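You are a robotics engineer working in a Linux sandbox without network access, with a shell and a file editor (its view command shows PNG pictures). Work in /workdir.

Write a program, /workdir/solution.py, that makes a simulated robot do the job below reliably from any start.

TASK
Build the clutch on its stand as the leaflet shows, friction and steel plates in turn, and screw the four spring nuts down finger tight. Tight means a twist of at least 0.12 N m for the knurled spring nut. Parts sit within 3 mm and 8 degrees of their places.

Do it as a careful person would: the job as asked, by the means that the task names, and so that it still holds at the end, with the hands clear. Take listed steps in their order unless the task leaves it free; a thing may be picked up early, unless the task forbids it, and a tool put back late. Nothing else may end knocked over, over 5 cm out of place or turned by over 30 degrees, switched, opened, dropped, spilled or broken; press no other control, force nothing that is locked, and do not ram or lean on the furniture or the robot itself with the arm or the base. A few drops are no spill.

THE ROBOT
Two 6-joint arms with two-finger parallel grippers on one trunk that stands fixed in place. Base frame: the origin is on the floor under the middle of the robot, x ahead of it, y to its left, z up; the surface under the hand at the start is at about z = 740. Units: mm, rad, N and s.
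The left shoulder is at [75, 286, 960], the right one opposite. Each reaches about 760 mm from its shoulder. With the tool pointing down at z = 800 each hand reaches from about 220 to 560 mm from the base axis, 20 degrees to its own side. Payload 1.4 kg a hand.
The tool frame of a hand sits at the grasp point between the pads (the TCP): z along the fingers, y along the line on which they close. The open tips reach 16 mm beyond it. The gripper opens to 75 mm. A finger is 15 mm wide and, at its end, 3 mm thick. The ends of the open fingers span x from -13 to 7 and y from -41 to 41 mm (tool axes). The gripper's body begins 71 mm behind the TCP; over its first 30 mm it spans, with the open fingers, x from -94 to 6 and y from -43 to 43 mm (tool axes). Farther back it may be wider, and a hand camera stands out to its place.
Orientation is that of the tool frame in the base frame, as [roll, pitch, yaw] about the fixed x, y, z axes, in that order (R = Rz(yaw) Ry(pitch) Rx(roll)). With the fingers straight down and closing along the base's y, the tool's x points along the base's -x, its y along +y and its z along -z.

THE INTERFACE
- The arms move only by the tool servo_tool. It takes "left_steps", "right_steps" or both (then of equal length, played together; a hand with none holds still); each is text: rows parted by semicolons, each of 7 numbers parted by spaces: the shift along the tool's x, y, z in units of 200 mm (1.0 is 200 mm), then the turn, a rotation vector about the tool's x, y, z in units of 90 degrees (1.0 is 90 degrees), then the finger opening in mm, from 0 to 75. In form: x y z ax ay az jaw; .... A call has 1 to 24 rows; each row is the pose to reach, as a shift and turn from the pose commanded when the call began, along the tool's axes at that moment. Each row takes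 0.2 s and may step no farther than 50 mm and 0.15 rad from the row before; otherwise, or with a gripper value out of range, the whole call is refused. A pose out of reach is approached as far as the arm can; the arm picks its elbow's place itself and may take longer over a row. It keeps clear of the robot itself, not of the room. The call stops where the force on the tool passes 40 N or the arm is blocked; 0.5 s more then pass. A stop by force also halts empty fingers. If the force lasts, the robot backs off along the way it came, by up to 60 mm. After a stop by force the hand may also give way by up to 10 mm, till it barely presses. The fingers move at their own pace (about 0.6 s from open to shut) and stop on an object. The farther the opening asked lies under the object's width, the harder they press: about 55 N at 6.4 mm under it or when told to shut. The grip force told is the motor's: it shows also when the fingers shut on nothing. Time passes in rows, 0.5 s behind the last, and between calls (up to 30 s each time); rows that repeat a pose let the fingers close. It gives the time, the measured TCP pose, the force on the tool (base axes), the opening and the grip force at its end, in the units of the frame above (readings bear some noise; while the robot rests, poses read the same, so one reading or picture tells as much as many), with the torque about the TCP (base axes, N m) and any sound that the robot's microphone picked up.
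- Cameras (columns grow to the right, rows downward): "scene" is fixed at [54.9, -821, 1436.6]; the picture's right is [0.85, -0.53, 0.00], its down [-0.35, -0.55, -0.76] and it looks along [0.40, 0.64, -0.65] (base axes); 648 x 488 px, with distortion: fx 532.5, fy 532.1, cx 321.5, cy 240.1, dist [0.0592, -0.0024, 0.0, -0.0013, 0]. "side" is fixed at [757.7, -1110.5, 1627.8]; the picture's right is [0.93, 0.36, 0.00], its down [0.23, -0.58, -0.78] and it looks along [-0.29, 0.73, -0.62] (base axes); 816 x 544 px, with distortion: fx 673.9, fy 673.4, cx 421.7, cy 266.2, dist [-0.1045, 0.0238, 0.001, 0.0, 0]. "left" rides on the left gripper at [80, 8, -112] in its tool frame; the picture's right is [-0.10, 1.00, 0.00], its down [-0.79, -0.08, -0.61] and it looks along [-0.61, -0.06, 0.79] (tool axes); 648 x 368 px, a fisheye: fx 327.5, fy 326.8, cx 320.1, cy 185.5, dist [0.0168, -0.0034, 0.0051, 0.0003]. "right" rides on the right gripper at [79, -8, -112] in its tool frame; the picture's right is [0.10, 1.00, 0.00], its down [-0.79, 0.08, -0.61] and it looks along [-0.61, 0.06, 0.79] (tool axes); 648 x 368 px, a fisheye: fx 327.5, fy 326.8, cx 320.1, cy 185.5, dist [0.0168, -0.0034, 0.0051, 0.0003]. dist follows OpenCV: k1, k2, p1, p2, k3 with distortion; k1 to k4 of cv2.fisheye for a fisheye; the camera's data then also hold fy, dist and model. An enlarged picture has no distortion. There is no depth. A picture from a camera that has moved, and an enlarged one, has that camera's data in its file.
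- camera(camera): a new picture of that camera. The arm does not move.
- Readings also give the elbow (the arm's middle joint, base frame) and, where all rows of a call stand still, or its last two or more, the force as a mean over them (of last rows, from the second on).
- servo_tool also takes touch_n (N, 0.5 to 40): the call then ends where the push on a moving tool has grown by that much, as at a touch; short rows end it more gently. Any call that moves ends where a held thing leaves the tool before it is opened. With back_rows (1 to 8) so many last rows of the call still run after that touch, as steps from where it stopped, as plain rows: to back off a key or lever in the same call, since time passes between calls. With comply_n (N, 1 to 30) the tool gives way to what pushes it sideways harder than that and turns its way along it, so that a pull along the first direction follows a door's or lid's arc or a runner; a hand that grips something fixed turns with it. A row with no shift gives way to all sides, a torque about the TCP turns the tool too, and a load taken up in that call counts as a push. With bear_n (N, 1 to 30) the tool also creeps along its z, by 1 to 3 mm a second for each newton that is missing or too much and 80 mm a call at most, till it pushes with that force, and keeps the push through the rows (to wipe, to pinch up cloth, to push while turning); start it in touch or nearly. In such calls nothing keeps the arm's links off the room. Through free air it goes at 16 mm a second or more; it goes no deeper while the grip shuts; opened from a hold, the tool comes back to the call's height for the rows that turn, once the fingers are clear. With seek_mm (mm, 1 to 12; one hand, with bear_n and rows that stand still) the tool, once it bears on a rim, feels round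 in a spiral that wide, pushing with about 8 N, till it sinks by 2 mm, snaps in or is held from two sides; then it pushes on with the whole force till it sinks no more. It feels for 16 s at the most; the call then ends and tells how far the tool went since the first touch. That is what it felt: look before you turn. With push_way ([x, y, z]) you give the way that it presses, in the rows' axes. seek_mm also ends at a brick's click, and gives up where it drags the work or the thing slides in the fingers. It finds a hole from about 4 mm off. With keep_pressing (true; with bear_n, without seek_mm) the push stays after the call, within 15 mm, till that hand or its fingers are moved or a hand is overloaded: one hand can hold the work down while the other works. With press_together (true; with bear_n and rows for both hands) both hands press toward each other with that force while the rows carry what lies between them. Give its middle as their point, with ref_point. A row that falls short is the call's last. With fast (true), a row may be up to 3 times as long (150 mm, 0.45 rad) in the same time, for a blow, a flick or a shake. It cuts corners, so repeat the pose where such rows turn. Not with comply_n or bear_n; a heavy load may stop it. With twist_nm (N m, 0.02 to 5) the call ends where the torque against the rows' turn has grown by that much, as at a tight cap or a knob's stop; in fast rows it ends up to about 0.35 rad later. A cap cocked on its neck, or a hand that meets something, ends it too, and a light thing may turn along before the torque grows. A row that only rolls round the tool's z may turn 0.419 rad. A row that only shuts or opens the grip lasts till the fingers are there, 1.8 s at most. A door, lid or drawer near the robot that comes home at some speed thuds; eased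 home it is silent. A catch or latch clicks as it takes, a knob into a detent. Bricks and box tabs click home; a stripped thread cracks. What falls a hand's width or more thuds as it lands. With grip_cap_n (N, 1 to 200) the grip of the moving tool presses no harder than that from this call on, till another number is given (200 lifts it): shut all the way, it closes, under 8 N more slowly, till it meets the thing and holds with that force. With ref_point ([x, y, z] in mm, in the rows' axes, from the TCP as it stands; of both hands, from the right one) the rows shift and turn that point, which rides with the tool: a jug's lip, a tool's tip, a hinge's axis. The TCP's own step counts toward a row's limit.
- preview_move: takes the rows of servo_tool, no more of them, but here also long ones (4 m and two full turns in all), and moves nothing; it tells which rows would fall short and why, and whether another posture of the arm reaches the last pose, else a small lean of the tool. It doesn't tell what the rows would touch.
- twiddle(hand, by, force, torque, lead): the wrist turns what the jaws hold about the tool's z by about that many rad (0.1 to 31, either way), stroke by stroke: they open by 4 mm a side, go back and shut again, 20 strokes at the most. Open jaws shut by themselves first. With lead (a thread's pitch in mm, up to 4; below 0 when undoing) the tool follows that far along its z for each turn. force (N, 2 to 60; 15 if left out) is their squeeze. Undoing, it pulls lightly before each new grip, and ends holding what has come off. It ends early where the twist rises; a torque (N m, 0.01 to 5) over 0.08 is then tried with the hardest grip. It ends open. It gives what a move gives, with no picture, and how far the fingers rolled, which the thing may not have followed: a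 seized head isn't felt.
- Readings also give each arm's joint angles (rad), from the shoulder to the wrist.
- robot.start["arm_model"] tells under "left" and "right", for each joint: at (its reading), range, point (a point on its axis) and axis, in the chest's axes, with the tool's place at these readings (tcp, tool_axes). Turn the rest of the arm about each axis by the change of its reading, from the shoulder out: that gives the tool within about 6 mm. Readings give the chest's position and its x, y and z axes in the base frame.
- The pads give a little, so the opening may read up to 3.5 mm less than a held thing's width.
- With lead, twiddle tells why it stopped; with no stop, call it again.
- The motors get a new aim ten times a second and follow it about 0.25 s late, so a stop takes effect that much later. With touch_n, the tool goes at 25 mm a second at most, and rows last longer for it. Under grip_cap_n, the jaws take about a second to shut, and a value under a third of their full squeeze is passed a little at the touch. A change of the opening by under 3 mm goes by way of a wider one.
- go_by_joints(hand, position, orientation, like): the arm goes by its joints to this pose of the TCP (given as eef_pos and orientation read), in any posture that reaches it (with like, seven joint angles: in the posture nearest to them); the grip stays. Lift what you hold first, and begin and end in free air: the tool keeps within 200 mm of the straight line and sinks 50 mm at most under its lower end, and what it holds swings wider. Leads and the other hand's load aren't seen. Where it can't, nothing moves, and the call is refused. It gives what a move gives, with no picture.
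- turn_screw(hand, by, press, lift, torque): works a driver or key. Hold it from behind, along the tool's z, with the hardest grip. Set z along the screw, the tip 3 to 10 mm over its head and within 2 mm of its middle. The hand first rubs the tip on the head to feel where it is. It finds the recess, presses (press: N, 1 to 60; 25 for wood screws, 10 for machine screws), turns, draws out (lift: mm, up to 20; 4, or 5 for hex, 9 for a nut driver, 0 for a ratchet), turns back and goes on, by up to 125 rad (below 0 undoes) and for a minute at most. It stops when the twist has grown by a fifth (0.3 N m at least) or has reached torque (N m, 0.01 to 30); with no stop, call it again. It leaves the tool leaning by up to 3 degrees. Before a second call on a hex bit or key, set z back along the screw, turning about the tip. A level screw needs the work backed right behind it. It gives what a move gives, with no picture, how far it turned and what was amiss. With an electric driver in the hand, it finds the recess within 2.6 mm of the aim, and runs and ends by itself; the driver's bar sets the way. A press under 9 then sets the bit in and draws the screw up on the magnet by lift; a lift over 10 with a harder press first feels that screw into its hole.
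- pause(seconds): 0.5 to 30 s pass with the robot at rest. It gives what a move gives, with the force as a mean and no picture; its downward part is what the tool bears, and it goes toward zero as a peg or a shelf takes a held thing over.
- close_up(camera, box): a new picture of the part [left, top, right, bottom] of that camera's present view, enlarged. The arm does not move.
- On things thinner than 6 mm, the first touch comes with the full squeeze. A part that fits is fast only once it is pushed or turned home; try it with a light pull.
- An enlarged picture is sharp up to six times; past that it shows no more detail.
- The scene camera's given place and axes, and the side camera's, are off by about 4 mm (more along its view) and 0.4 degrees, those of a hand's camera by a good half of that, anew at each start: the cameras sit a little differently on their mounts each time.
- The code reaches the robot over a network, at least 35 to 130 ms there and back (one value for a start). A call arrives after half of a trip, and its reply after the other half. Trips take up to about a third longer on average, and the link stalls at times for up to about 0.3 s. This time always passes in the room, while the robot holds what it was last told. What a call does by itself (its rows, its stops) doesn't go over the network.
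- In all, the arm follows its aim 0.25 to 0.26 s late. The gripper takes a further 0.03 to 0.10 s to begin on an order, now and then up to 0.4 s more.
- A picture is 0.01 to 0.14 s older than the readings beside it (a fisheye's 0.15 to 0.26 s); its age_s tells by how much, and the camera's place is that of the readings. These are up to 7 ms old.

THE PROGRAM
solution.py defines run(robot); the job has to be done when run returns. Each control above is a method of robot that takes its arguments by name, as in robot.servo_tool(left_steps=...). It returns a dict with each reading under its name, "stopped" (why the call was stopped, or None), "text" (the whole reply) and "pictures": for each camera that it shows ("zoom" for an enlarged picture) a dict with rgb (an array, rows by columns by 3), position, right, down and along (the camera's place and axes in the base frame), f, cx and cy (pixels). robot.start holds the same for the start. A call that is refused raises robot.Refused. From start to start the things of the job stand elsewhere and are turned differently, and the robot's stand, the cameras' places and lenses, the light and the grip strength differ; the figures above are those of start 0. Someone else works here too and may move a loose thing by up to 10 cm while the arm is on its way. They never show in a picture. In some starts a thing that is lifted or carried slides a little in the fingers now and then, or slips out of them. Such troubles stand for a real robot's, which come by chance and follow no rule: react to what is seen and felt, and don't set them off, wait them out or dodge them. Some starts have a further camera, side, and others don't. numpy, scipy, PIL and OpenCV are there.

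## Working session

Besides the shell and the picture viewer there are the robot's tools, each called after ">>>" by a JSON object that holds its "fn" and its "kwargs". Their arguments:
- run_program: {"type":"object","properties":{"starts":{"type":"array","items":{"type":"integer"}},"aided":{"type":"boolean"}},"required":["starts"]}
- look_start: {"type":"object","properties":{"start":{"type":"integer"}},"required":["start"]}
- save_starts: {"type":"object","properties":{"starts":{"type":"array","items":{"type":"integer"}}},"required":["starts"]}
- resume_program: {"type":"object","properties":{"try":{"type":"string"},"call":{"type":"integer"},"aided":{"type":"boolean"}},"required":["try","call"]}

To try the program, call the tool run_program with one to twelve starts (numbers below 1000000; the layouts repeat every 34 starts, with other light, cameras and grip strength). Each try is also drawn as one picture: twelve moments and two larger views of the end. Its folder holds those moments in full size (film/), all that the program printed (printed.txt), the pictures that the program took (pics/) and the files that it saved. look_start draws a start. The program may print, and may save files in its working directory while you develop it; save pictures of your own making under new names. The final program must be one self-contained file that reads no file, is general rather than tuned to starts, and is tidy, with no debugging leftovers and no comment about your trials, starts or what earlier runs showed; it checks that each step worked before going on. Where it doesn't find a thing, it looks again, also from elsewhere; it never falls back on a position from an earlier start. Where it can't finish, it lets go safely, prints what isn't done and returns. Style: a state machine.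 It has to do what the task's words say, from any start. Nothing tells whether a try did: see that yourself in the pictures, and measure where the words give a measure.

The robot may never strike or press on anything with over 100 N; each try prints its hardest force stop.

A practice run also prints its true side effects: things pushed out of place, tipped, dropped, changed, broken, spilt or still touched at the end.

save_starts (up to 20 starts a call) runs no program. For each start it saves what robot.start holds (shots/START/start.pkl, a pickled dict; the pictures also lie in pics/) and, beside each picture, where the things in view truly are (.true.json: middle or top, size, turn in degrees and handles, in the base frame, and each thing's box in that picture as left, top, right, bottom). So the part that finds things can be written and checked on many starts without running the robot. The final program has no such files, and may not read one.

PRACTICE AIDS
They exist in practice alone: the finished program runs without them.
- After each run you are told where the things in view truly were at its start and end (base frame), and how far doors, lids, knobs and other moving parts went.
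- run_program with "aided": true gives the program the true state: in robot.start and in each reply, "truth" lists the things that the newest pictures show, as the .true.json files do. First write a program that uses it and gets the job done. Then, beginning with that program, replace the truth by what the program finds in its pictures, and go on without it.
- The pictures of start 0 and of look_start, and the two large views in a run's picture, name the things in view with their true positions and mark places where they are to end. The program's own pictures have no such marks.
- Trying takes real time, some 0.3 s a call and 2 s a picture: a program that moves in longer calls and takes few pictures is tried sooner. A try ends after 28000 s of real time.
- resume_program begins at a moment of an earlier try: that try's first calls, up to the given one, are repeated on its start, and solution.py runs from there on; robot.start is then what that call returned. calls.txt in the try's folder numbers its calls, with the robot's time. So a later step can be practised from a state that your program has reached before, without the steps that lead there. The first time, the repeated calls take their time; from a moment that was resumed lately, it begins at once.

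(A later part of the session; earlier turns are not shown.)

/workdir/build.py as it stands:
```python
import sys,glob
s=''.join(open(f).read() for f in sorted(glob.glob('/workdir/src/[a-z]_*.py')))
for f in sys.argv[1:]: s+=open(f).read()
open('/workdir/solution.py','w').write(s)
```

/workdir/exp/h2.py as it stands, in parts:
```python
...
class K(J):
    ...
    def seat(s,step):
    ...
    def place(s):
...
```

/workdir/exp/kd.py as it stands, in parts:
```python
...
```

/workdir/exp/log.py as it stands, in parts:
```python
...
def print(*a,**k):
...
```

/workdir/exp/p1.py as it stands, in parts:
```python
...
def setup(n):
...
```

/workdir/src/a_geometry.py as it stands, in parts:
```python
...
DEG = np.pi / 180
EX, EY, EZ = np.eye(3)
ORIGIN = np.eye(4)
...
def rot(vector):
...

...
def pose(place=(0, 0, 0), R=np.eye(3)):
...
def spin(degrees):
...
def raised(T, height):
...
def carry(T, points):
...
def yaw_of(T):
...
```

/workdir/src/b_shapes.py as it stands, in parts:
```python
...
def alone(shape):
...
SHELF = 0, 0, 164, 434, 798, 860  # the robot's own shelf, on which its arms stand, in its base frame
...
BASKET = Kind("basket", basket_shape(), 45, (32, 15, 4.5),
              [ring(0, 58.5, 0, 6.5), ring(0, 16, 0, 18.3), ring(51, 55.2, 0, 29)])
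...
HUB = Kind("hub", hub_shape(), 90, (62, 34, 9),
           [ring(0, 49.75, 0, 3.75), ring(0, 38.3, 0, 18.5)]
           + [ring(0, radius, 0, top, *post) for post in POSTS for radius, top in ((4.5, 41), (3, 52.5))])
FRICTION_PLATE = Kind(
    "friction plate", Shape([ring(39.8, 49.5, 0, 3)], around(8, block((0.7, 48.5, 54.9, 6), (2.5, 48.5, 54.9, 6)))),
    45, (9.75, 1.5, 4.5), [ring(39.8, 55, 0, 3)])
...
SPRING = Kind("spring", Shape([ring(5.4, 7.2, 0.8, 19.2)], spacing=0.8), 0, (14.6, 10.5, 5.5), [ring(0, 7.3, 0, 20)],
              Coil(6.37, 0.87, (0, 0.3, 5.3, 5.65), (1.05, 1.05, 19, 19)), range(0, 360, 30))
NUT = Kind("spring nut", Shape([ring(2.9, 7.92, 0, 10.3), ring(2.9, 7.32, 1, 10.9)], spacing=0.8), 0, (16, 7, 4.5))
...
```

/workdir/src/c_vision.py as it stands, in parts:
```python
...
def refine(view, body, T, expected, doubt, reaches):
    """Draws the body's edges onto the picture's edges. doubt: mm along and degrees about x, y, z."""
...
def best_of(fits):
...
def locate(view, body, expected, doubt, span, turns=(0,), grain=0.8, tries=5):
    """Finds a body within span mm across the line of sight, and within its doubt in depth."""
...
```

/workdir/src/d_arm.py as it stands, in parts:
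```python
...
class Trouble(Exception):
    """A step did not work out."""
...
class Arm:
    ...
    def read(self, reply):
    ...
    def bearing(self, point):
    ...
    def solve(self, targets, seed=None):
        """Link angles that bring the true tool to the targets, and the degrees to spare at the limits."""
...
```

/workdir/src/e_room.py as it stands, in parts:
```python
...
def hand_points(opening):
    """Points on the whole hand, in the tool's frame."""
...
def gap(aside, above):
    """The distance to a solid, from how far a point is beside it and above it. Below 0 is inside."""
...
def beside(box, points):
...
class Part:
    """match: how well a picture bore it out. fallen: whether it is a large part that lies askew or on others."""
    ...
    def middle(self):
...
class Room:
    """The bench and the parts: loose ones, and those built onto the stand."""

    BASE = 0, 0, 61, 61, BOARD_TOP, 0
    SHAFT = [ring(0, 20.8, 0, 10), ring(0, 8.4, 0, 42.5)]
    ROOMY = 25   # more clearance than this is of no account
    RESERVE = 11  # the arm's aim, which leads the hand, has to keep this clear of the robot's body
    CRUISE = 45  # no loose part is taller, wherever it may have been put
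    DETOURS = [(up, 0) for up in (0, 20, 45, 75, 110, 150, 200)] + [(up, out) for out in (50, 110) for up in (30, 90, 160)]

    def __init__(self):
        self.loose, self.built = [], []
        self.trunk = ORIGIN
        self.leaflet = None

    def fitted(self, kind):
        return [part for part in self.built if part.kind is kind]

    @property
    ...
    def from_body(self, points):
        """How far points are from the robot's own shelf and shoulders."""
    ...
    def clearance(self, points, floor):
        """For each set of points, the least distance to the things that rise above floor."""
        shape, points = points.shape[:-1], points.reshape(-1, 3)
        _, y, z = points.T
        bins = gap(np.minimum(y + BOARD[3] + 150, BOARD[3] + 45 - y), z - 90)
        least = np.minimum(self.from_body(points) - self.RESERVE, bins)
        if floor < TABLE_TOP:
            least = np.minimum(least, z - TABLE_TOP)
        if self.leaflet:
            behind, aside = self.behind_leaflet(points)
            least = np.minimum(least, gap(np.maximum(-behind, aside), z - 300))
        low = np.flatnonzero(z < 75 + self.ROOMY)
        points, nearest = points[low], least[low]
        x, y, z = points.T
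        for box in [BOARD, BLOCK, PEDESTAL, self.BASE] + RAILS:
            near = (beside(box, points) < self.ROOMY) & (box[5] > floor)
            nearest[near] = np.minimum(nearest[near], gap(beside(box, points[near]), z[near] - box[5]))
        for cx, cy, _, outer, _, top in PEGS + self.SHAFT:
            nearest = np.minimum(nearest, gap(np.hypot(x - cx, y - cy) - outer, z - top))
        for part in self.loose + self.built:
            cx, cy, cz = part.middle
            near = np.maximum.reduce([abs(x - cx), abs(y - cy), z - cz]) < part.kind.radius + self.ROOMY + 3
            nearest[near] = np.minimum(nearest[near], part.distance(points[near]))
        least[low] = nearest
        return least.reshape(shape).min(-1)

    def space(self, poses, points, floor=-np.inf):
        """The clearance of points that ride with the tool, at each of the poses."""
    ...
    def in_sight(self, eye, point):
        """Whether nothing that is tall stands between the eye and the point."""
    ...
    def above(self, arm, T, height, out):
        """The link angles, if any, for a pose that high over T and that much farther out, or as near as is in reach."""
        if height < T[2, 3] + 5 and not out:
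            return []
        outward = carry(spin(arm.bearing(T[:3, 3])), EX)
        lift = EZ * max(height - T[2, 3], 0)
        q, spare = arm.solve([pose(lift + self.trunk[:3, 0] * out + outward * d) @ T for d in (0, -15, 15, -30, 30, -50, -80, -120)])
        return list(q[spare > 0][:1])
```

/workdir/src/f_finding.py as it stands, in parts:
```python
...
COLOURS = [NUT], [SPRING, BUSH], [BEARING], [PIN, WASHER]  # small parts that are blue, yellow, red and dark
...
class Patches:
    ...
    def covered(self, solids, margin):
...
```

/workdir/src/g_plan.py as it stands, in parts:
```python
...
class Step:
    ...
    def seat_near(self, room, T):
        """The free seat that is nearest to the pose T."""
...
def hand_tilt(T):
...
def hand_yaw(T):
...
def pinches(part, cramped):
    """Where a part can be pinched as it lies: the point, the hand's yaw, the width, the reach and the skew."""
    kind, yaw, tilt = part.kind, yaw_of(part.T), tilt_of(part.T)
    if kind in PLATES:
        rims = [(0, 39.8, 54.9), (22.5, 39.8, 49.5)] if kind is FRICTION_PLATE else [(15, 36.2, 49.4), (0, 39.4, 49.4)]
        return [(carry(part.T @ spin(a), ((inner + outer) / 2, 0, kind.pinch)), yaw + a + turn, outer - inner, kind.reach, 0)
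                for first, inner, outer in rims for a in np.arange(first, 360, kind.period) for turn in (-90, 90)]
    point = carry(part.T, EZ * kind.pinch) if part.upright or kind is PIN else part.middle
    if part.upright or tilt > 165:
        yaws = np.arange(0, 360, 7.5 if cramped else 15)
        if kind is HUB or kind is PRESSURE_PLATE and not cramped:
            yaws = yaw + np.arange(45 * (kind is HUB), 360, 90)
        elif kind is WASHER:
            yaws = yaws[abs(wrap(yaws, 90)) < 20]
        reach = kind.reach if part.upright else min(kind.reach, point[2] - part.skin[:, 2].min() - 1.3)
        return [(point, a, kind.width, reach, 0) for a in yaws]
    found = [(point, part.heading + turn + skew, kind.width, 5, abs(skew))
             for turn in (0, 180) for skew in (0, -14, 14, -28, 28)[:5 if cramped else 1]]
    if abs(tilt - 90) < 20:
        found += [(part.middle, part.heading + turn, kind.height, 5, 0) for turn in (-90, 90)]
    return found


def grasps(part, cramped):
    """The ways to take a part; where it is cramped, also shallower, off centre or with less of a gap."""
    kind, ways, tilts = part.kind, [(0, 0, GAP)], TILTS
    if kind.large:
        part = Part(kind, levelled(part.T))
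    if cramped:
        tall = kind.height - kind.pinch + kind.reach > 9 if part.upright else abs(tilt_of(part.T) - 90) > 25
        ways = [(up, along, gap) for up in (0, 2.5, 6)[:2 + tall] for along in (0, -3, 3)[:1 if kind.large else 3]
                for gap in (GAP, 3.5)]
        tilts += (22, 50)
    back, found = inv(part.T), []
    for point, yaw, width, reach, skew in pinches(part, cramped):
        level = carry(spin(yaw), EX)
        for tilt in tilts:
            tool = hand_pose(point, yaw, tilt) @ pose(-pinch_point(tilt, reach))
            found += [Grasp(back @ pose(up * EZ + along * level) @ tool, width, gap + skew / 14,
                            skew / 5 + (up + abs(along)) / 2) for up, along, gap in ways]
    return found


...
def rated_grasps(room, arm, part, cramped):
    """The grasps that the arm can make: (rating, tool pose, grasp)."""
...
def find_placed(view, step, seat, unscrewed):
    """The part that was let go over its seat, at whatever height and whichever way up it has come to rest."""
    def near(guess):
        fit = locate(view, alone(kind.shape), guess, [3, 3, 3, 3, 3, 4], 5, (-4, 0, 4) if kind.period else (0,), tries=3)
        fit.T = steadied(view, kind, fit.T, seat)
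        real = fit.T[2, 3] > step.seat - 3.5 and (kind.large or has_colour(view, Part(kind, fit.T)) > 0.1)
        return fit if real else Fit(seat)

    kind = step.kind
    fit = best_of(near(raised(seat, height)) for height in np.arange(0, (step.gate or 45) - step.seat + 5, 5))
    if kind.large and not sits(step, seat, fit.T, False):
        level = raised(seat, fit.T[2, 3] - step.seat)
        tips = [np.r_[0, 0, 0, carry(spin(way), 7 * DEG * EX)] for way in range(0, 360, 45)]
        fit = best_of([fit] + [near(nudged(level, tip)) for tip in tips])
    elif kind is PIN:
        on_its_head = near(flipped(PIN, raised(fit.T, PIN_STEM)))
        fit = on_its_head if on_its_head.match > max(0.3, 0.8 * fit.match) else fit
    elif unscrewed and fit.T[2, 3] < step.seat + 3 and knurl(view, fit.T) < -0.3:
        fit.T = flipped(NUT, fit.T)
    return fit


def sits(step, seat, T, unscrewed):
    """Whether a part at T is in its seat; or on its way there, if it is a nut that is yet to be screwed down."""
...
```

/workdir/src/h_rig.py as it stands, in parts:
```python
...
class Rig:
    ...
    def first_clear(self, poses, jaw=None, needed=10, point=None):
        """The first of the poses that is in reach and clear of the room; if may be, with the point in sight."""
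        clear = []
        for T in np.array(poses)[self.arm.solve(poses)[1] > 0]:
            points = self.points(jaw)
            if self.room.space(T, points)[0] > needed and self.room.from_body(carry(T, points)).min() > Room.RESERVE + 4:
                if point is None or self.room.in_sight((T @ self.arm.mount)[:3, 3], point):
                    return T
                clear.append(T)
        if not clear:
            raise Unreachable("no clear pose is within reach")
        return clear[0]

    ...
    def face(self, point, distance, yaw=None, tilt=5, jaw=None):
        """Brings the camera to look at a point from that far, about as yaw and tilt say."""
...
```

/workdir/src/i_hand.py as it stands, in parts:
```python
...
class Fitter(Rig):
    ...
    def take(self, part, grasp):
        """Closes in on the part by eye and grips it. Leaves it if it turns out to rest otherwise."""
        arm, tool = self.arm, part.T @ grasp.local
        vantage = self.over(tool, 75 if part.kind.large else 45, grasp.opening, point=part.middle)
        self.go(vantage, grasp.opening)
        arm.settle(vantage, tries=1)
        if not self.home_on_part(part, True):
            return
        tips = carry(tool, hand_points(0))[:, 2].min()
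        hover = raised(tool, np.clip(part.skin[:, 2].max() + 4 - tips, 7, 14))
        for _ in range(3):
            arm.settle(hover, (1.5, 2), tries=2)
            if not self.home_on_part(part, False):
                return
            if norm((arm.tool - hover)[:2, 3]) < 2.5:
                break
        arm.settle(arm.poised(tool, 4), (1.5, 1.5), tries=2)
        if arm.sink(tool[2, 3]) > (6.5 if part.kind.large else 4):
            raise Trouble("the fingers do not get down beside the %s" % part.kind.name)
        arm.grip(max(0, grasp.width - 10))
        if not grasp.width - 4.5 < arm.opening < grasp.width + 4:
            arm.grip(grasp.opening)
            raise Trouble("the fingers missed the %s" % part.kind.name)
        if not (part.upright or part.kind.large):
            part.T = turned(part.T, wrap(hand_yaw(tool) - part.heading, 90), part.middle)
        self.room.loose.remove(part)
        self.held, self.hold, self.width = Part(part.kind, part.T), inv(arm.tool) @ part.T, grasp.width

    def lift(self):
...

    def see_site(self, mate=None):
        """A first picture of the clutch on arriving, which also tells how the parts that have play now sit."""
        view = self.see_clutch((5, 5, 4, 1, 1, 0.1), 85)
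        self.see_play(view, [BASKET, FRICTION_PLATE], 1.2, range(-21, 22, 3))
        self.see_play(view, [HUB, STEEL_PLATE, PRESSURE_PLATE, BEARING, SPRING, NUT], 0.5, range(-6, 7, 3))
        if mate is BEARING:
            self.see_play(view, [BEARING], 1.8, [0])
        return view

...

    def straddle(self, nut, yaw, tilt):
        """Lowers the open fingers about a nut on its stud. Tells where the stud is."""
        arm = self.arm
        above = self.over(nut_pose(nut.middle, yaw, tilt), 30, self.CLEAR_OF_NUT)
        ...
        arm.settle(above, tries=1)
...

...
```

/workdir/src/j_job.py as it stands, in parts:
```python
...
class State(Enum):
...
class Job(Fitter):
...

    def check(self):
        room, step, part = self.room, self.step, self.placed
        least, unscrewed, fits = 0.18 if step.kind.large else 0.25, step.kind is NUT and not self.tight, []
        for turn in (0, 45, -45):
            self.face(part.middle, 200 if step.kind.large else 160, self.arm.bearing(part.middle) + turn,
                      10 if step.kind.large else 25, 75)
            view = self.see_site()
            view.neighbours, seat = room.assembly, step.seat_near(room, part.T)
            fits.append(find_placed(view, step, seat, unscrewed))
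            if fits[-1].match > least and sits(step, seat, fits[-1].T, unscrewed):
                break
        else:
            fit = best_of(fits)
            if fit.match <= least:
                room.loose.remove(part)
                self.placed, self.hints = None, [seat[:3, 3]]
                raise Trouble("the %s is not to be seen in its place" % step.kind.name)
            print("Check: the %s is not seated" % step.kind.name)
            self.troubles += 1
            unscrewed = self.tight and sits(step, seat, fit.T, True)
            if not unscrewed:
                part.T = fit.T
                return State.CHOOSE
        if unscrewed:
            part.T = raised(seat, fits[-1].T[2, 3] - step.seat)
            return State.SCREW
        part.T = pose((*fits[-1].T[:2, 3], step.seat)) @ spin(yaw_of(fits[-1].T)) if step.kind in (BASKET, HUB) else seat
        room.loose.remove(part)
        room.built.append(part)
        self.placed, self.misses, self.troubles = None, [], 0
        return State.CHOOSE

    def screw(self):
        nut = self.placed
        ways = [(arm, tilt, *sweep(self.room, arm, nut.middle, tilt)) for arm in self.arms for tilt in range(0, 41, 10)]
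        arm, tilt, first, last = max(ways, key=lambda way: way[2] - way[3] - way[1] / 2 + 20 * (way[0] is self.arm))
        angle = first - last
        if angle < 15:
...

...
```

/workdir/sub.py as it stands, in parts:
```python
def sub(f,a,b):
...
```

```bash
cd /workdir && python3 - <<'P'
from sub import sub
J='src/j_job.py'
sub('src/i_hand.py','''        self.held, self.hold, self.width = Part(part.kind, part.T), inv(arm.tool) @ part.T, grasp.width
''','''        self.held, self.hold, self.width, part.fallen = part, inv(arm.tool) @ part.T, grasp.width, False
''')
s=open(J).read()
a=s.index("    def check(self):"); b=s.index("    def screw(self):")
s=s[:a]+'''    def check(self):
        room, step, part = self.room, self.step, self.placed
        least, unscrewed, fits = 0.18 if step.kind.large else 0.25, step.kind is NUT and not self.tight, []
        distance, tilt = (200, 10) if step.kind.large else (160, 25)
        for turn in (0, 45, -45):
            self.face(part.middle, distance, self.arm.bearing(part.middle) + turn, tilt, 75)
            view = self.see_site()
            view.neighbours, seat = room.assembly, step.seat_near(room, part.T)
            fit = find_placed(view, step, seat, unscrewed)
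            if fit.match > least and sits(step, seat, fit.T, unscrewed):
                return self.go_on(seat, fit.T, unscrewed)
            fits.append(fit)
        fit = best_of(fits)
        if fit.match <= least:
            room.loose.remove(part)
            self.placed, self.hints = None, [seat[:3, 3]]
            raise Trouble("the %s is not to be seen in its place" % step.kind.name)
        print("Check: the %s is not seated" % step.kind.name)
        self.troubles += 1
        if self.tight and sits(step, seat, fit.T, True):
            return self.go_on(seat, fit.T, True)
        part.T = fit.T
        return State.CHOOSE

    def go_on(self, seat, T, unscrewed):
        """The next state, when the placed part is seen at T to be as it should."""
        part = self.placed
        if unscrewed:
            part.T = raised(seat, T[2, 3] - seat[2, 3])
            return State.SCREW
        part.T = pose((*T[:2, 3], seat[2, 3])) @ spin(yaw_of(T)) if part.kind in (BASKET, HUB) else seat
        self.room.loose.remove(part)
        self.room.built.append(part)
        self.placed, self.misses, self.troubles = None, [], 0
        return State.CHOOSE

'''+s[b:]
open(J,'w').write(s)
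import glob,re,collections
import numpy as np
M=collections.defaultdict(list)
for f in glob.glob('runs/0[34][09]_*/log.txt'):
    nb=0
    for l in open(f):
        if l.startswith('['): nb=int(l.split()[3][1:])
        m=re.match(r'\s+L(\d+) (\S+) m=([\d.]+) n=(\d+)',l)
        if m and m.group(2).split('<')[0] in ('see_site','line_up','enter','straddle'): M[nb].append((float(m.group(3)),f[5:16],m.group(1)))
for k in sorted(M): v=np.array([x[0] for x in M[k]]); print(k,len(v),np.percentile(v,[0,1,5,25,50]).round(2),(v<=0.2).sum(),[x[1:] for x in M[k] if x[0]<=0.2][:4])
P
```

```text
0 110 [0.31 0.32 0.35 0.41 0.44] 0 []
1 136 [0.24 0.26 0.28 0.32 0.35] 0 []
2 116 [0.1  0.11 0.12 0.3  0.34] 16 [('040_start44', '167'), ('040_start44', '167'), ('040_start44', '197'), ('040_start44', '197')]
3 80 [0.1  0.21 0.26 0.29 0.32] 1 [('039_start35', '342')]
4 74 [0.19 0.19 0.23 0.3  0.33] 4 [('040_start63', '236'), ('040_start63', '242'), ('040_start63', '246'), ('040_start63', '248')]
5 66 [0.26 0.26 0.28 0.31 0.33] 0 []
6 74 [0.17 0.19 0.23 0.31 0.33] 3 [('040_start63', '301'), ('040_start63', '303'), ('040_start63', '307')]
7 61 [0.24 0.25 0.29 0.31 0.32] 0 []
8 83 [0.23 0.24 0.26 0.29 0.33] 0 []
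9 83 [0.15 0.22 0.27 0.32 0.35] 1 [('039_start35', '567')]
10 113 [0.27 0.27 0.28 0.31 0.34] 0 []
11 74 [0.12 0.14 0.26 0.34 0.37] 2 [('040_start35', '515'), ('039_start35', '680')]
12 72 [0.25 0.27 0.3  0.33 0.35] 0 []
13 68 [0.26 0.27 0.29 0.31 0.33] 0 []
14 68 [0.27 0.28 0.29 0.32 0.34] 0 []
15 183 [0.11 0.13 0.26 0.32 0.34] 4 [('039_start35', '813'), ('039_start35', '837'), ('039_start35', '849'), ('039_start35', '849')]
16 139 [0.25 0.25 0.28 0.31 0.32] 0 []
17 224 [0.15 0.18 0.27 0.3  0.31] 4 [('040_start35', '903'), ('040_start35', '1009'), ('040_start35', '1116'), ('040_start35', '1165')]
18 663 [0.15 0.24 0.27 0.32 0.33] 1 [('039_start35', '1894')]
19 49 [0.23 0.23 0.23 0.24 0.3 ] 0 []
```

```bash
cd /workdir && awk 'length>120 {print FILENAME": "FNR": "$0}' src/*.py
```

```text
src/e_room.py: 104:     DETOURS = [(up, 0) for up in (0, 20, 45, 75, 110, 150, 200)] + [(up, out) for out in (50, 110) for up in (30, 90, 160)]
src/e_room.py: 153:         return np.minimum(gap(beside(SHELF, own), own[..., 2] - SHELF[5]), np.hypot(own[..., 0] - 75, abs(own[..., 1]) - 286) - 59)
src/e_room.py: 223:         q, spare = arm.solve([pose(lift + self.trunk[:3, 0] * out + outward * d) @ T for d in (0, -15, 15, -30, 30, -50, -80, -120)])
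src/f_finding.py: 16:     view.hand, view.blockers = ([(shape, correction @ T) for shape, T in solids] for solids in (view.hand, view.blockers))
src/f_finding.py: 129:     leans = [ORIGIN] + [pose(R=rot(carry(spin(way), tilt * DEG * EX))) for tilt in (9, 18, 27) for way in range(0, 360, 45)]
src/f_finding.py: 152:     """A picture tells a small part's distance poorly: slides it along the line of sight, toward over its expected place."""
src/f_finding.py: 178:     """The ways in which a small part seen at a pixel may rest, more finely if seen close: kind, pose, doubt and handicap."""
src/f_finding.py: 206:             self.free &= ~taken | self.covered(lid, 0) & ~self.covered([part.skin for part in others if not part.kind.large], 1)
src/f_finding.py: 208:             self.free &= ~self.covered([part.skin for part in others if any({kind, part.kind} <= set(kinds) for kinds in COLOURS)], 3)
src/f_finding.py: 264:                 fit = refine(view, kind.detail, coil, expected @ spin(yaw_of(inv(expected) @ coil)), doubt, (5, 4, 3, 2))
src/g_plan.py: 94:         return [(carry(part.T @ spin(a), ((inner + outer) / 2, 0, kind.pinch)), yaw + a + turn, outer - inner, kind.reach, 0)
src/g_plan.py: 170:     best = np.argmax(rating + [4 * np.array_equal(place, favourite) * (merit > 0) for place, merit in zip(places, rating)])
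src/g_plan.py: 292:         fit = locate(view, alone(kind.shape), guess, [3, 3, 3, 3, 3, 4], 5, (-4, 0, 4) if kind.period else (0,), tries=3)
src/h_rig.py: 48:             if self.room.space(T, points)[0] > needed and self.room.from_body(carry(T, points)).min() > Room.RESERVE + 4:
src/j_job.py: 214:                 vantage = self.first_clear([vantage @ pose((0, y, z)) for z in (-6, -25, -45) for y in (115, -115, 90, -90)])
```

```bash
cd /workdir && python3 build.py && (timeout 500 python3 exp/p1.py 1 5 8 & timeout 500 python3 exp/p1.py 16 29 33; wait)
```

```text
1 [600. -60.] right buR45/27 baR45/27 waR38/27 huR38/26 frL45/23 stR45/26 frL45/22 stR45/26 frL45/22 prR45/26 beR45/25 spR38/27 spR38/27 spR38/27 spR38/27 nuR38/27 nuR38/27 nuR38/27 nuR38/27 piR45/27 11s
16 [550. -10.] right buR30/27 baL38/27 waR30/27 huR38/27 frL30/26 stR38/26 frL30/26 stR45/26 frL38/26 prR38/27 beR45/26 spR30/27 spR38/27 spR30/26 spR22/22 nuR30/27 nuR30/27 nuR30/27 nuR30/27 piR38/27 28s
5 [ 450. -160.] right buR15/28 baR15/28 waR15/28 huR15/27 frR30/27 stR38/27 frR30/27 stR30/26 frR45/25 prR15/28 [release bearing r t45 -12>-25 @-90,-270 res32 r17] beR15/28 spR15/28 spR30/27 spR-12/25 **spring NOPLAN [-244. -176.  -19.] t90** nuR15/28 nuR15/28 nuR15/28 nuR15/28 piR15/28 24s
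29 [550. -60.] right buR30/27 baR38/27 waR30/27 huR30/27 frL45/26 stR38/26 frL38/25 stR45/26 frL38/24 prR30/27 [release bearing r t35 15>-20 @-165,-270 res0 r19] beR38/25 spR30/27 spL38/27 spL45/27 [spring r t90 45>-30 @-165,-180 res15 r18] spR30/27 nuR30/27 nuR30/27 nuR30/27 nuR30/27 [lifter pin r t180 45>-25 @-165,-180 res110 r14] [lifter pin r t76 45>-30 @-135,-225 res1 r19] piR30/27 22s
8 [ 450. -160.] right [bush l t90 30>15 @-135,120 res90 r15] [bush r t90 45>-30 @-90,-255 res15 r18] buR15/28 baR15/28 waR15/28 huR15/27 frR30/27 stR38/27 frR30/27 stR30/26 frR45/25 prR15/27 beR15/28 spR15/28 spR15/28 spR15/28 spR-25/17 nuR15/28 nuR15/28 nuR15/28 nuR15/28 piR15/28 25s
33 [ 450. -160.] right buR-12/19 baR15/28 waR15/28 huR-0/27 frR30/27 stR38/27 frR30/27 stR30/26 frR45/25 prR15/28 beR15/27 spR30/27 spR15/27 spR-0/27 spR-12/23 nuR15/28 nuR15/28 nuR15/28 nuR15/28 piR15/28 22s
```

```bash
cd /workdir && grep -n "^SHELF\|^TRUNK\|^BOARD\|^RAILS" src/b_shapes.py | cut -c1-220; cat > exp/p5.py <<'P'
__name__='x'
exec(open('/workdir/exp/p1.py').read())
S,arms,room=setup(5)
p=[p for p in room.loose if p.kind is SPRING and p.middle[0]<-240][0]
print(p.middle,p.heading,p.middle+S)
for res in (11,8,5,2):
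    Room.RESERVE=res
    r=rated_grasps(room,arms[0],p,True)
    r.sort(key=lambda x:-x[0])
    print(res,len(r),[(round(a,1),round(hand_yaw(t)),round(hand_tilt(t)),room.from_body(carry(t,hand_points(g.opening))).min().round(1)) for a,t,g in r[:5]])
Room.RESERVE=11
ways=grasps(p,True); tools=p.T@np.array([g.local for g in ways]); sp=arms[0].solve(tools)[1]
seen=set()
for g,t,s in zip(ways,tools,sp):
    k=(round(hand_yaw(t)),round(hand_tilt(t)),g.width)
    if k in seen: continue
    seen.add(k); pts=carry(t,hand_points(g.opening))
    if s>-10: print(k,'spare %.1f body %.1f'%(s,room.from_body(pts).min()),'space %.1f'%room.space(t,hand_points(g.opening),-26)[0])
P
python3 exp/p5.py
```

```text
192:SHELF = 0, 0, 164, 434, 798, 860  # the robot's own shelf, on which its arms stand, in its base frame
193:TRUNK = Shape(blocks=[cuboid(*np.add(SHELF, (0, 0, 6, 6, 0, 0)))], spacing=100)
201:BOARD_TOP, TABLE_TOP, RAIL_TOP = -16, -26, -9.5
202:BOARD = -65.5, 0, 161, 440, TABLE_TOP, BOARD_TOP
204:RAILS = [(x, y + side, 51, 3.2, BOARD_TOP, RAIL_TOP) for side in (-26, 26)
[-244. -176.  -19.] 91.0 [ 206. -336.  747.]
11 0 []
8 0 []
5 2 [(np.float64(5.3), 1, -12, np.float64(5.6)), (np.float64(5.3), 1, -12, np.float64(5.6))]
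2 4 [(np.float64(8.9), 1, -12, np.float64(5.6)), (np.float64(8.9), 1, -12, np.float64(5.6)), (np.float64(7.9), 1, -12, np.float64(3.0)), (np.float64(7.9), 1, -12, np.float64(3.0))]
(91, -25, 14.6) spare 12.0 body -20.0 space -31.0
(91, -12, 14.6) spare 8.6 body -19.9 space -30.9
(91, 0, 14.6) spare 7.5 body -19.6 space -30.6
(91, 15, 14.6) spare 8.2 body -19.3 space -30.3
(91, 22, 14.6) spare -0.5 body -18.3 space -29.3
(77, -25, 14.6) spare 18.1 body -15.5 space -26.5
(77, -12, 14.6) spare 13.2 body -16.3 space -27.3
(77, 0, 14.6) spare 9.7 body -18.9 space -29.9
(77, 15, 14.6) spare 9.3 body -22.2 space -33.2
(77, 30, 14.6) spare 3.0 body -25.4 space -36.4
(77, 22, 14.6) spare 10.7 body -23.7 space -34.7
(105, -25, 14.6) spare 5.2 body -46.0 space -57.0
(105, -12, 14.6) spare 3.8 body -42.0 space -53.0
(105, 0, 14.6) spare 5.3 body -39.5 space -50.5
(63, -25, 14.6) spare 23.7 body -9.4 space -20.4
(63, -12, 14.6) spare 17.4 body -11.1 space -22.1
(63, 0, 14.6) spare 11.8 body -16.4 space -27.4
(63, 15, 14.6) spare 8.0 body -23.0 space -34.0
(63, 30, 14.6) spare 9.0 body -29.6 space -40.6
(63, 38, 14.6) spare 6.1 body -32.4 space -43.4
(63, 22, 14.6) spare 7.8 body -26.1 space -37.1
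(119, -25, 14.6) spare -2.0 body -57.5 space -68.5
(119, -12, 14.6) spare -1.1 body -59.3 space -70.3
(-89, -25, 14.6) spare 24.3 body -17.9 space -28.9
(-89, -12, 14.6) spare 17.9 body -18.0 space -29.0
(-89, 0, 14.6) spare 12.0 body -18.2 space -29.2
(-89, 15, 14.6) spare 7.8 body -18.4 space -29.4
(-89, 30, 14.6) spare 8.4 body -19.0 space -30.0
(-89, 38, 14.6) spare 7.9 body -19.3 space -30.3
(-89, 22, 14.6) spare 7.4 body -18.6 space -29.6
(-103, -25, 14.6) spare 18.8 body -30.2 space -41.2
(-103, -12, 14.6) spare 13.8 body -28.1 space -39.1
(-103, 0, 14.6) spare 9.9 body -25.7 space -36.7
(-103, 15, 14.6) spare 9.1 body -24.0 space -35.0
(-103, 30, 14.6) spare 4.7 body -17.6 space -28.6
(-103, 22, 14.6) spare 10.3 body -20.0 space -31.0
(-75, -25, 14.6) spare 29.0 body -14.8 space -25.8
(-75, -12, 14.6) spare 21.5 body -15.7 space -26.7
(-75, 0, 14.6) spare 13.9 body -18.8 space -29.8
(-75, 15, 14.6) spare 6.6 body -22.5 space -33.5
(-75, 30, 14.6) spare 3.4 body -26.3 space -37.3
(-75, 38, 14.6) spare 4.1 body -28.2 space -39.2
(-75, 45, 14.6) spare 6.3 body -37.5 space -48.5
(-75, 22, 14.6) spare 4.4 body -24.3 space -35.3
(-75, 50, 14.6) spare 3.3 body -38.9 space -49.9
(-117, -25, 14.6) spare 12.7 body -38.9 space -49.9
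(-117, -12, 14.6) spare 9.2 body -35.6 space -46.6
(-117, 0, 14.6) spare 7.7 body -44.1 space -55.1
(-117, 15, 14.6) spare 9.9 body -24.0 space -35.0
(-117, 22, 14.6) spare 1.2 body -19.0 space -30.0
(-61, -25, 14.6) spare 32.8 body -8.3 space -19.3
(-61, -12, 14.6) spare 24.5 body -10.1 space -21.1
(-61, 0, 14.6) spare 15.4 body -15.8 space -26.8
(-61, 15, 14.6) spare 5.5 body -22.8 space -33.8
(-61, 30, 14.6) spare -1.5 body -46.9 space -57.9
(-61, 45, 14.6) spare -2.6 body -55.5 space -66.5
(-61, 22, 14.6) spare 1.7 body -36.2 space -47.2
(-61, 50, 14.6) spare -1.0 body -56.0 space -67.0
(1, -25, np.float64(20.0)) spare 38.1 body 18.2 space -12.2
(1, -12, np.float64(20.0)) spare 28.6 body 3.0 space -8.0
(1, 0, np.float64(20.0)) spare 17.6 body -18.0 space -29.0
(1, 15, np.float64(20.0)) spare 4.0 body -26.5 space -37.5
(1, 22, np.float64(20.0)) spare -2.4 body -37.0 space -48.0
```

```bash
cd /workdir && ls -d runs/*_start39 runs/*_start5; grep -H "PICK.*spring\[-24" runs/*_start39/log.txt runs/*_start5/log.txt | cut -c1-200; ./st 039_start39 040_start39 | cut -c1-900
```

```text
runs/009_start5
runs/010_start5
runs/011_start5
runs/014_start5
runs/031_start5
runs/036_start5
runs/037_start5
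runs/038_start5
runs/040_start39
runs/037_start5/log.txt:[519] t875 w707 #13 PICK left spring[-242.  216.  -16.] t0 y0 m0.67 r20 yaw 0 tilt -0 w15 stage TRUE [-240.  217.  -26.] y-101 t0
runs/037_start5/log.txt:[541] t950 w807 #13 PICK left spring[-242.  216.  -16.] t0 y0 m0.66 r22 yaw -112 tilt 50 w15 TRUE [-240.  217.  -26.] y-101 t0
runs/037_start5/log.txt:[577] t1010 w950 #14 PICK right spring[-246. -178.  -20.] t88 y1 m0.53 r14 yaw 1 tilt -12 w15 stage TRUE [-244. -176.  -29.] y91 t90
runs/037_start5/log.txt:[585] t1024 w975 #14 PICK right spring[-245. -178.  -20.] t91 y1 m0.55 r11 yaw 1 tilt -12 w15 stage TRUE [-244. -176.  -29.] y91 t90
runs/037_start5/log.txt:[593] t1038 w997 #14 PICK right spring[-245. -178.  -20.] t90 y1 m0.55 r8 yaw 1 tilt -12 w15 stage TRUE [-244. -176.  -29.] y91 t90
runs/037_start5/log.txt:[601] t1054 w1023 #14 PICK right spring[-245. -178.  -20.] t91 y1 m0.55 r8 yaw 29 tilt 0 w15 stage TRUE [-244. -176.  -29.] y91 t90
runs/038_start5/log.txt:[577] t1009 w12 #14 PICK right spring[-246. -178.  -20.] t88 y1 m0.55 r13 yaw 1 tilt -12 w15 stage TRUE [-244. -176.  -29.] y91 t90
== 039_start39
== 040_start39
[212] #5 Choose: no steel plate is seen within reach; [293] #5 Choose: no steel plate is seen within reach; [330] #5 Choose: no steel plate is seen within reach; [411] #5 Choose: no steel plate is seen within reach; [448] #5 Choose: no steel plate is seen within reach; [448] #5 Not fitted: steel plate, friction plate, steel plate, friction plate, pressure plate, release bearing, spring,; [448] #5 END built 5 calls 449 t 710 wall 1159 cpu 191Traceback (most recent call last):
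  File "<stdin>", line 3, in <module>
FileNotFoundError: [Errno 2] No such file or directory: '/workdir/runs/039_start39/log.txt'
```

```bash
cd /workdir && ./lg 038_start5 577 640 150 | head -40; sed -i 's/^print(p.middle,p.heading/p.T=turned(p.T,-90,p.middle); print(p.middle,p.heading/' exp/p5.py; python3 exp/p5.py | head -24
```

```text
 L577 look<advance m=0.36 n=156 [-2.6 0.1 -2.3 0.2 -0.4 -0.1]
 L577 found spring[-246. -178. -20.] t88 y1 m0.55
[577] t1009 w12 #14 PICK right spring[-246. -178. -20.] t88 y1 m0.55 r13 yaw 1 tilt -12 w15 stage TRUE [-244. -176. -29.] y91 t90
 L580 part m=0.40 n=351 [-0.1 0.4 3.1]
 L582 part m=0.00 n=0 [0. 0. 0.]
 sink left 0.0 [-0.2 1. 4.8]
 L589 hold [0.2 -0.4 0.8 124. 0.4 5. ] tilt 87.6 open 13.5 sq 51 TRUE [-243. -176. 17.] y91 t90
[589] t1028 w36 #14 STAGE
 let go at [-98.7 -208.1 -8.5] tilt 91 [0.4 -0.3 0.9]
[598] t1046 w84 #14 LOOK right spring[-89. -210. -9.] t91 y-13 m0.55 r19 yaw -13 tilt 45 w15 stage
 L600 look<advance m=0.00 n=0 [0. 0. 0. 0. 0. 0.]
 L600 found spring[-88. -210. -8.] t90 y164 m0.51
[600] t1049 w90 #14 PICK right spring[-88. -210. -8.] t90 y164 m0.51 r19 yaw -16 tilt 45 w15 stage TRUE [-87. -209. -19.] y77 t90
 L603 part m=0.31 n=261 [-2.2 0.8 2.3]
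 L605 part m=0.36 n=264 [5.8 -2.4 -0.7]
 L607 part m=0.39 n=265 [0.5 0.1 0.3]
 sink left 0.1 [-1.1 -0.1 1.3]
 L613 hold [0.1 1.3 -0.1 -143.4 41. 0.1] tilt 89.9 open 13.3 sq 57 TRUE [-88. -210. 26.] y77 t90
[613] t1071 w123 #14 STAGE
 let go at [-90.5 -210.8 -14. ] tilt 14 [-0.5 0.4 1.5]
[622] t1091 w156 #14 LOOK right spring[-91. -208. -6.] t0 y-104 m0.51 r28 yaw 15 tilt 15 w15
 L624 look<advance m=0.00 n=0 [0. 0. 0. 0. 0. 0.]
 L624 found spring[-88. -214. -7.] t0 y3 m0.70
[624] t1096 w164 #14 PICK right spring[-88. -214. -7.] t0 y3 m0.70 r28 yaw 15 tilt 15 w15 TRUE [-87. -212. -16.] y-38 t0
 L627 part m=0.36 n=291 [1.7 2.1 -1. ]
 L629 part m=0.31 n=321 [-1.1 -0.1 1.3]
 sink left -1.0 [-0.8 0.9 0.7]
 L635 hold [-0.5 1.7 0.8 -0.2 -0.3 120. ] tilt 0.8 open 13.9 sq 47 TRUE [-87. -210. 30.] y-40 t1
[635] t1114 w183 #14 FIT
 L638 hold [0. -0. -0.3 -0.4 -0.2 -30. ] tilt 0.4 open 13.9 sq 47 TRUE [16. -20. 87.] y-42 t1
 L639 see_site<fit m=0.32 n=2566 [1. 0.5 1.2 0.2 -0.1 -0. ] held [17. -18.9 85.2] TRUE [16. -20. 87.] y-42 t1
 mate basket [0. 0. -0.3] [1. 0. 9.5] y-90 t0 hub [-0. -0. 90.4] [0. 0. 19.8] y1 t0 releas [-0. -0. 31.] [1. -1. 47.] y106 t0
[-244. -176.  -19.] 1.00000000000001 [ 206. -336.  747.]
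11 7 [(np.float64(7.4), 15, -12, np.float64(13.1)), (np.float64(7.4), 15, -12, np.float64(13.1)), (np.float64(2.4), 15, -12, np.float64(11.6)), (np.float64(2.4), 15, -12, np.float64(11.6)), (np.float64(0.9), 15, -12, np.float64(14.6))]
8 7 [(np.float64(7.4), 15, -12, np.float64(13.1)), (np.float64(7.4), 15, -12, np.float64(13.1)), (np.float64(5.9), 15, -12, np.float64(11.6)), (np.float64(5.9), 15, -12, np.float64(11.6)), (np.float64(2.9), 29, -12, np.float64(11.0))]
5 10 [(np.float64(7.4), 15, -12, np.float64(13.1)), (np.float64(7.4), 15, -12, np.float64(13.1)), (np.float64(5.9), 15, -12, np.float64(11.6)), (np.float64(5.9), 15, -12, np.float64(11.6)), (np.float64(5.4), 1, -12, np.float64(5.6))]
2 26 [(np.float64(8.9), 1, -12, np.float64(5.6)), (np.float64(8.8), 1, -12, np.float64(5.6)), (np.float64(7.9), 1, -12, np.float64(3.0)), (np.float64(7.4), 15, -12, np.float64(13.1)), (np.float64(7.4), 15, -12, np.float64(13.1))]
(1, -25, 14.6) spare 38.1 body 18.2 space -12.2
(1, -12, 14.6) spare 28.6 body 3.0 space -8.0
(1, 0, 14.6) spare 17.6 body -18.0 space -29.0
(1, 15, 14.6) spare 4.0 body -26.5 space -37.5
(1, 22, 14.6) spare -2.4 body -37.0 space -48.0
(-13, -25, 14.6) spare 38.7 body 15.4 space -12.2
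(-13, -12, 14.6) spare 29.0 body 2.7 space -8.3
(-13, 0, 14.6) spare 17.9 body -25.0 space -36.0
(-13, 15, 14.6) spare 3.8 body -53.6 space -64.6
(-13, 22, 14.6) spare -2.9 body -54.1 space -65.1
(15, -25, 14.6) spare 36.5 body 15.0 space -7.5
(15, -12, 14.6) spare 27.3 body 13.1 space -0.5
(15, 0, 14.6) spare 16.9 body 2.5 space -8.5
(15, 15, 14.6) spare 4.5 body -22.8 space -33.8
(15, 22, 14.6) spare -1.0 body -37.0 space -48.0
(-27, -25, 14.6) spare 38.2 body 13.2 space -12.2
(-27, -12, 14.6) spare 28.7 body 3.5 space -7.5
(-27, 0, 14.6) spare 17.7 body -24.1 space -35.1
(-27, 15, 14.6) spare 4.0 body -51.2 space -62.2
```

```bash
cd /workdir && python3 - <<'P'
from sub import sub
E='src/e_room.py'; F='src/f_finding.py'; G='src/g_plan.py'; H='src/h_rig.py'; J='src/j_job.py'
sub(E,'''    ROOMY = 25   # more clearance than this is of no account
    RESERVE = 11  # the arm's aim, which leads the hand, has to keep this clear of the robot's body
    CRUISE = 45  # no loose part is taller, wherever it may have been put
    DETOURS = [(up, 0) for up in (0, 20, 45, 75, 110, 150, 200)] + [(up, out) for out in (50, 110) for up in (30, 90, 160)]
''','''    ROOMY = 25   # more clearance than this is of no account
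    RESERVE = 9  # so much clearance from the robot's body counts for little, since the arm's aim leads the hand
    CRUISE = 45  # no loose part is taller, wherever it may have been put
    DETOURS = ([(up, 0) for up in (0, 20, 45, 75, 110, 150, 200)]
               + [(up, out) for out in (50, 110) for up in (30, 90, 160)])
''')
sub(E,'''        return np.minimum(gap(beside(SHELF, own), own[..., 2] - SHELF[5]), np.hypot(own[..., 0] - 75, abs(own[..., 1]) - 286) - 59)
''','''        shoulders = np.hypot(own[..., 0] - 75, abs(own[..., 1]) - 286) - 59
        return np.minimum(gap(beside(SHELF, own), own[..., 2] - SHELF[5]), shoulders) - 2.5
''')
sub(E,'''        least = np.minimum(self.from_body(points) - self.RESERVE, bins)
''','''        body = self.from_body(points)
        least = np.minimum(np.maximum(body - self.RESERVE, np.minimum(body, body / 10)), bins)
''')
sub(E,'''        lift = EZ * max(height - T[2, 3], 0)
        q, spare = arm.solve([pose(lift + self.trunk[:3, 0] * out + outward * d) @ T for d in (0, -15, 15, -30, 30, -50, -80, -120)])
''','''        shift = EZ * max(height - T[2, 3], 0) + self.trunk[:3, 0] * out
        q, spare = arm.solve([pose(shift + outward * d) @ T for d in (0, -15, 15, -30, 30, -50, -80, -120)])
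''')
sub(F,'''    view.hand, view.blockers = ([(shape, correction @ T) for shape, T in solids] for solids in (view.hand, view.blockers))
''','''    view.hand = [(shape, correction @ T) for shape, T in view.hand]
    view.blockers = [(shape, correction @ T) for shape, T in view.blockers]
''')
sub(F,'''    leans = [ORIGIN] + [pose(R=rot(carry(spin(way), tilt * DEG * EX))) for tilt in (9, 18, 27) for way in range(0, 360, 45)]
''','''    leans = [ORIGIN] + [pose(R=rot(carry(spin(way), tilt * DEG * EX)))
                        for tilt in (9, 18, 27) for way in range(0, 360, 45)]
''')
sub(F,'''"""A picture tells a small part's distance poorly: slides it along the line of sight, toward over its expected place."""''','''"""Slides a small part, whose distance a picture tells poorly, along the line of sight toward its expected place."""''')
sub(F,'''"""The ways in which a small part seen at a pixel may rest, more finely if seen close: kind, pose, doubt and handicap."""''','''"""The ways in which a small part at a pixel may rest, more finely if seen close: kind, pose, doubt, handicap."""''')
sub(F,'''            self.free &= ~taken | self.covered(lid, 0) & ~self.covered([part.skin for part in others if not part.kind.large], 1)
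        else:
            self.free &= ~self.covered([part.skin for part in others if any({kind, part.kind} <= set(kinds) for kinds in COLOURS)], 3)
''','''            small = self.covered([part.skin for part in others if not part.kind.large], 1)
            self.free &= ~taken | self.covered(lid, 0) & ~small
        else:
            alike = next(kinds for kinds in COLOURS if kind in kinds)
            self.free &= ~self.covered([part.skin for part in others if part.kind in alike], 3)
''')
sub(F,'''                fit = refine(view, kind.detail, coil, expected @ spin(yaw_of(inv(expected) @ coil)), doubt, (5, 4, 3, 2))
''','''                expected = expected @ spin(yaw_of(inv(expected) @ coil))
                fit = refine(view, kind.detail, coil, expected, doubt, (5, 4, 3, 2))
''')
sub(G,'''        return [(carry(part.T @ spin(a), ((inner + outer) / 2, 0, kind.pinch)), yaw + a + turn, outer - inner, kind.reach, 0)
                for first, inner, outer in rims for a in np.arange(first, 360, kind.period) for turn in (-90, 90)]
''','''        return [(carry(part.T @ spin(a), (radius, 0, kind.pinch)), yaw + a + turn, width, kind.reach, 0)
                for first, radius, width in rims for a in np.arange(first, 360, kind.period) for turn in (-90, 90)]
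''')
sub(G,'''        rims = [(0, 39.8, 54.9), (22.5, 39.8, 49.5)] if kind is FRICTION_PLATE else [(15, 36.2, 49.4), (0, 39.4, 49.4)]
''','''        rims = [(0, 47.35, 15.1), (22.5, 44.65, 9.7)] if kind is FRICTION_PLATE else [(15, 42.8, 13.2), (0, 44.4, 10)]
''')
sub(G,'''    best = np.argmax(rating + [4 * np.array_equal(place, favourite) * (merit > 0) for place, merit in zip(places, rating)])
''','''    best = np.argmax(rating + 4 * (rating > 0) * [np.array_equal(place, favourite) for place in places])
''')
sub(G,'''        fit = locate(view, alone(kind.shape), guess, [3, 3, 3, 3, 3, 4], 5, (-4, 0, 4) if kind.period else (0,), tries=3)
''','''        fit = locate(view, alone(kind.shape), guess, [3, 3, 3, 3, 3, 4], 5, turns, tries=3)
''')
sub(G,'''    kind = step.kind
    fit = best_of(near''','''    kind, turns = step.kind, (-4, 0, 4) if step.kind.period else (0,)
    fit = best_of(near''')
sub(G,"tilts += (22, 50)","tilts += (-18, 22, 50)")
sub(H,'''        clear = []
        for T in np.array(poses)[self.arm.solve(poses)[1] > 0]:
            points = self.points(jaw)
            if self.room.space(T, points)[0] > needed and self.room.from_body(carry(T, points)).min() > Room.RESERVE + 4:
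                if point is None or self.room.in_sight(''','''        room, points, clear = self.room, self.points(jaw), []
        for T in np.array(poses)[self.arm.solve(poses)[1] > 0]:
            if room.space(T, points)[0] > needed and room.from_body(carry(T, points)).min() > room.RESERVE + 4:
                if point is None or room.in_sight(''')
sub(J,'''                vantage = self.first_clear([vantage @ pose((0, y, z)) for z in (-6, -25, -45) for y in (115, -115, 90, -90)])
''','''                asides = [pose((0, y, z)) for z in (-6, -25, -45) for y in (115, -115, 90, -90)]
                vantage = self.first_clear(vantage @ asides)
''')
P
python3 build.py && python3 exp/names.py -- ; for r in runs/03[6-9]_* runs/040_*; do n=$(grep -c "slipped out\|held thing.*left\|SLID" $r/log.txt 2>/dev/null); echo -n "$(basename $r):$(grep -c "slipped out\|^[A-Z].*held thing" $r/log.txt)/$(grep -c SLID $r/log.txt) "; done
```

```text
undefined []
unused [('prepare', 2182), ('survey', 2233), ('choose', 2266), ('pick', 2301), ('check', 2373), ('screw', 2409), ('recover', 2433), ('finish', 2454)]
long []
036_start0:0/1 036_start1:0/0 036_start13:0/0 036_start2:0/0 036_start20:1/3 036_start29:0/2 036_start5:0/0 036_start7:0/0 037_start5:0/1 038_start5:0/0 039_start34:2/0 039_start35:0/1 039_start36:0/0 039_start38:0/0 039_start41:2/6 039_start42:0/0 039_start43:2/0 039_start49:0/0 039_start51:0/0 039_start54:0/3 039_start63:0/0 039_start67:0/0 040_start34:3/0 040_start35:5/0 040_start36:2/0 040_start39:0/0 040_start42:0/0 040_start44:0/0 040_start49:0/0 040_start55:0/0 040_start63:2/0 040_start67:0/0 
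```

```bash
cd /workdir && cat exp/J.py | head -40; (timeout 500 python3 exp/p1.py 5 8 33 & timeout 500 python3 exp/z3.py '040*' | tail -15; wait)
```

```text
"""dev: load a saved job state offline"""
exec(open('/workdir/lib.py').read())
exec(open('/workdir/exp/dev.py').read())
import __main__,sys,types
class NoRobot:
    class Refused(Exception): pass
def job(run,call,state='*'):
    f=sorted(glob.glob('/workdir/runs/%s/s%04d_%s.pkl'%(run,call,state)),key=os.path.getmtime)[0]
    return load(open(f,'rb').read(),NoRobot())
5 [ 450. -160.] right buR15/28 baR15/28 waR15/28 huR15/27 frR30/27 stR38/27 frR30/27 stR30/26 frR45/25 prR15/28 [release bearing r t45 -12>-25 @-90,-270 res32 r17] beR15/28 spR15/28 spR30/27 spR-12/25 [spring r t90 -18>10 @-90,-270 res90 r11] [spring r t90 45>-30 @-60,-225 res15 r19] spR15/28 nuR15/28 nuR15/28 nuR15/28 nuR15/28 piR15/28 36s
8 [ 450. -160.] right [bush l t90 30>15 @-135,120 res90 r15] [bush r t90 45>-30 @-90,-255 res15 r18] buR15/28 baR15/28 waR15/28 huR15/27 frR30/27 stR38/27 frR30/27 stR30/26 frR45/25 prR15/27 beR15/28 spR15/28 spR15/28 spR15/28 spR-18/17 nuR15/28 nuR15/28 nuR15/28 nuR15/28 piR15/28 34s
33 [ 450. -160.] right buR-18/19 baR15/28 waR15/28 huR-0/27 frR30/27 stR38/27 frR30/27 stR30/26 frR45/25 prR15/28 beR15/27 spR30/27 spR15/27 spR-0/27 spR-12/23 nuR15/28 nuR15/28 nuR15/28 nuR15/28 piR15/28 40s
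bush 10 m [0.44 0.5 ] colour [0.22 0.24 0.44] z [10.36 10.56 10.78] knurl [0. 0.] off [0.35 0.53]
     0:34 84 m0.56 c0.23 z10.4 k0.0; 0:36 81 m0.59 c0.28 z10.6 k0.0; 0:39 85 m0.59 c0.18 z10.4 k0.0; 0:42 101 m0.53 c0.22 z10.8 k0.0; 0:63 100 m0.48 c0.39 z10.3 k0.0
thrust washer 8 m [0.52 0.59] colour [0.34 0.34 0.63] z [28.25 28.49 29.18] knurl [0. 0.] off [0.53 3.07]
     0:35 159 m0.65 c0.34 z28.5 k0.0; 0:39 151 m0.64 c0.35 z28.5 k0.0; 0:55 178 m0.60 c0.34 z28.3 k0.0
release bearing 6 m [0.47 0.54] colour [0.53 0.6  0.63] z [46.99 47.25 47.96] knurl [0. 0.] off [0.36 0.48]
     
spring 24 m [0.34 0.44] colour [0.57 0.63 0.82] z [40.91 41.44 42.18] knurl [0. 0.] off [0.69 1.39]
     
spring nut 24 m [0.   0.06] colour [0.   0.   0.09] z [62.   62.   68.08] knurl [0.49 1.03] off [0.08 0.49]
     0:34 1124 m0.00 c0.00 z62.0 k1.8; 0:34 1126 m0.00 c0.00 z62.0 k2.1; 0:34 1128 m0.00 c0.00 z62.0 k1.5; 0:35 1165 m0.13 c0.19 z59.9 k-0.6; 0:42 591 m0.00 c0.00 z62.0 k2.1; 0:42 593 m0.00 c0.00 z62.0 k1.3; 0:42 595 m0.00 c0.00 z62.0 k1.4; 0:49 903 m0.00 c0.00 z62.0 k1.7; 0:49 905 m0.00 c0.00 z62.0 k1.1; 0:49 907 m0.00 c0.00 z62.0 k0.2; 0:55 847 m0.00 c0.00 z62.0 k1.9; 0:55 849 m0.00 c0.00 z62.0 k1.7; 0:55 851 m0.00 c0.00 z62.0 k2.4
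spring nutT 13 m [0.44 0.48] colour [0.96 0.96 0.96] z [61.95 62.48 63.69] knurl [0.55 0.87] off [0.61 1.04]
     
```

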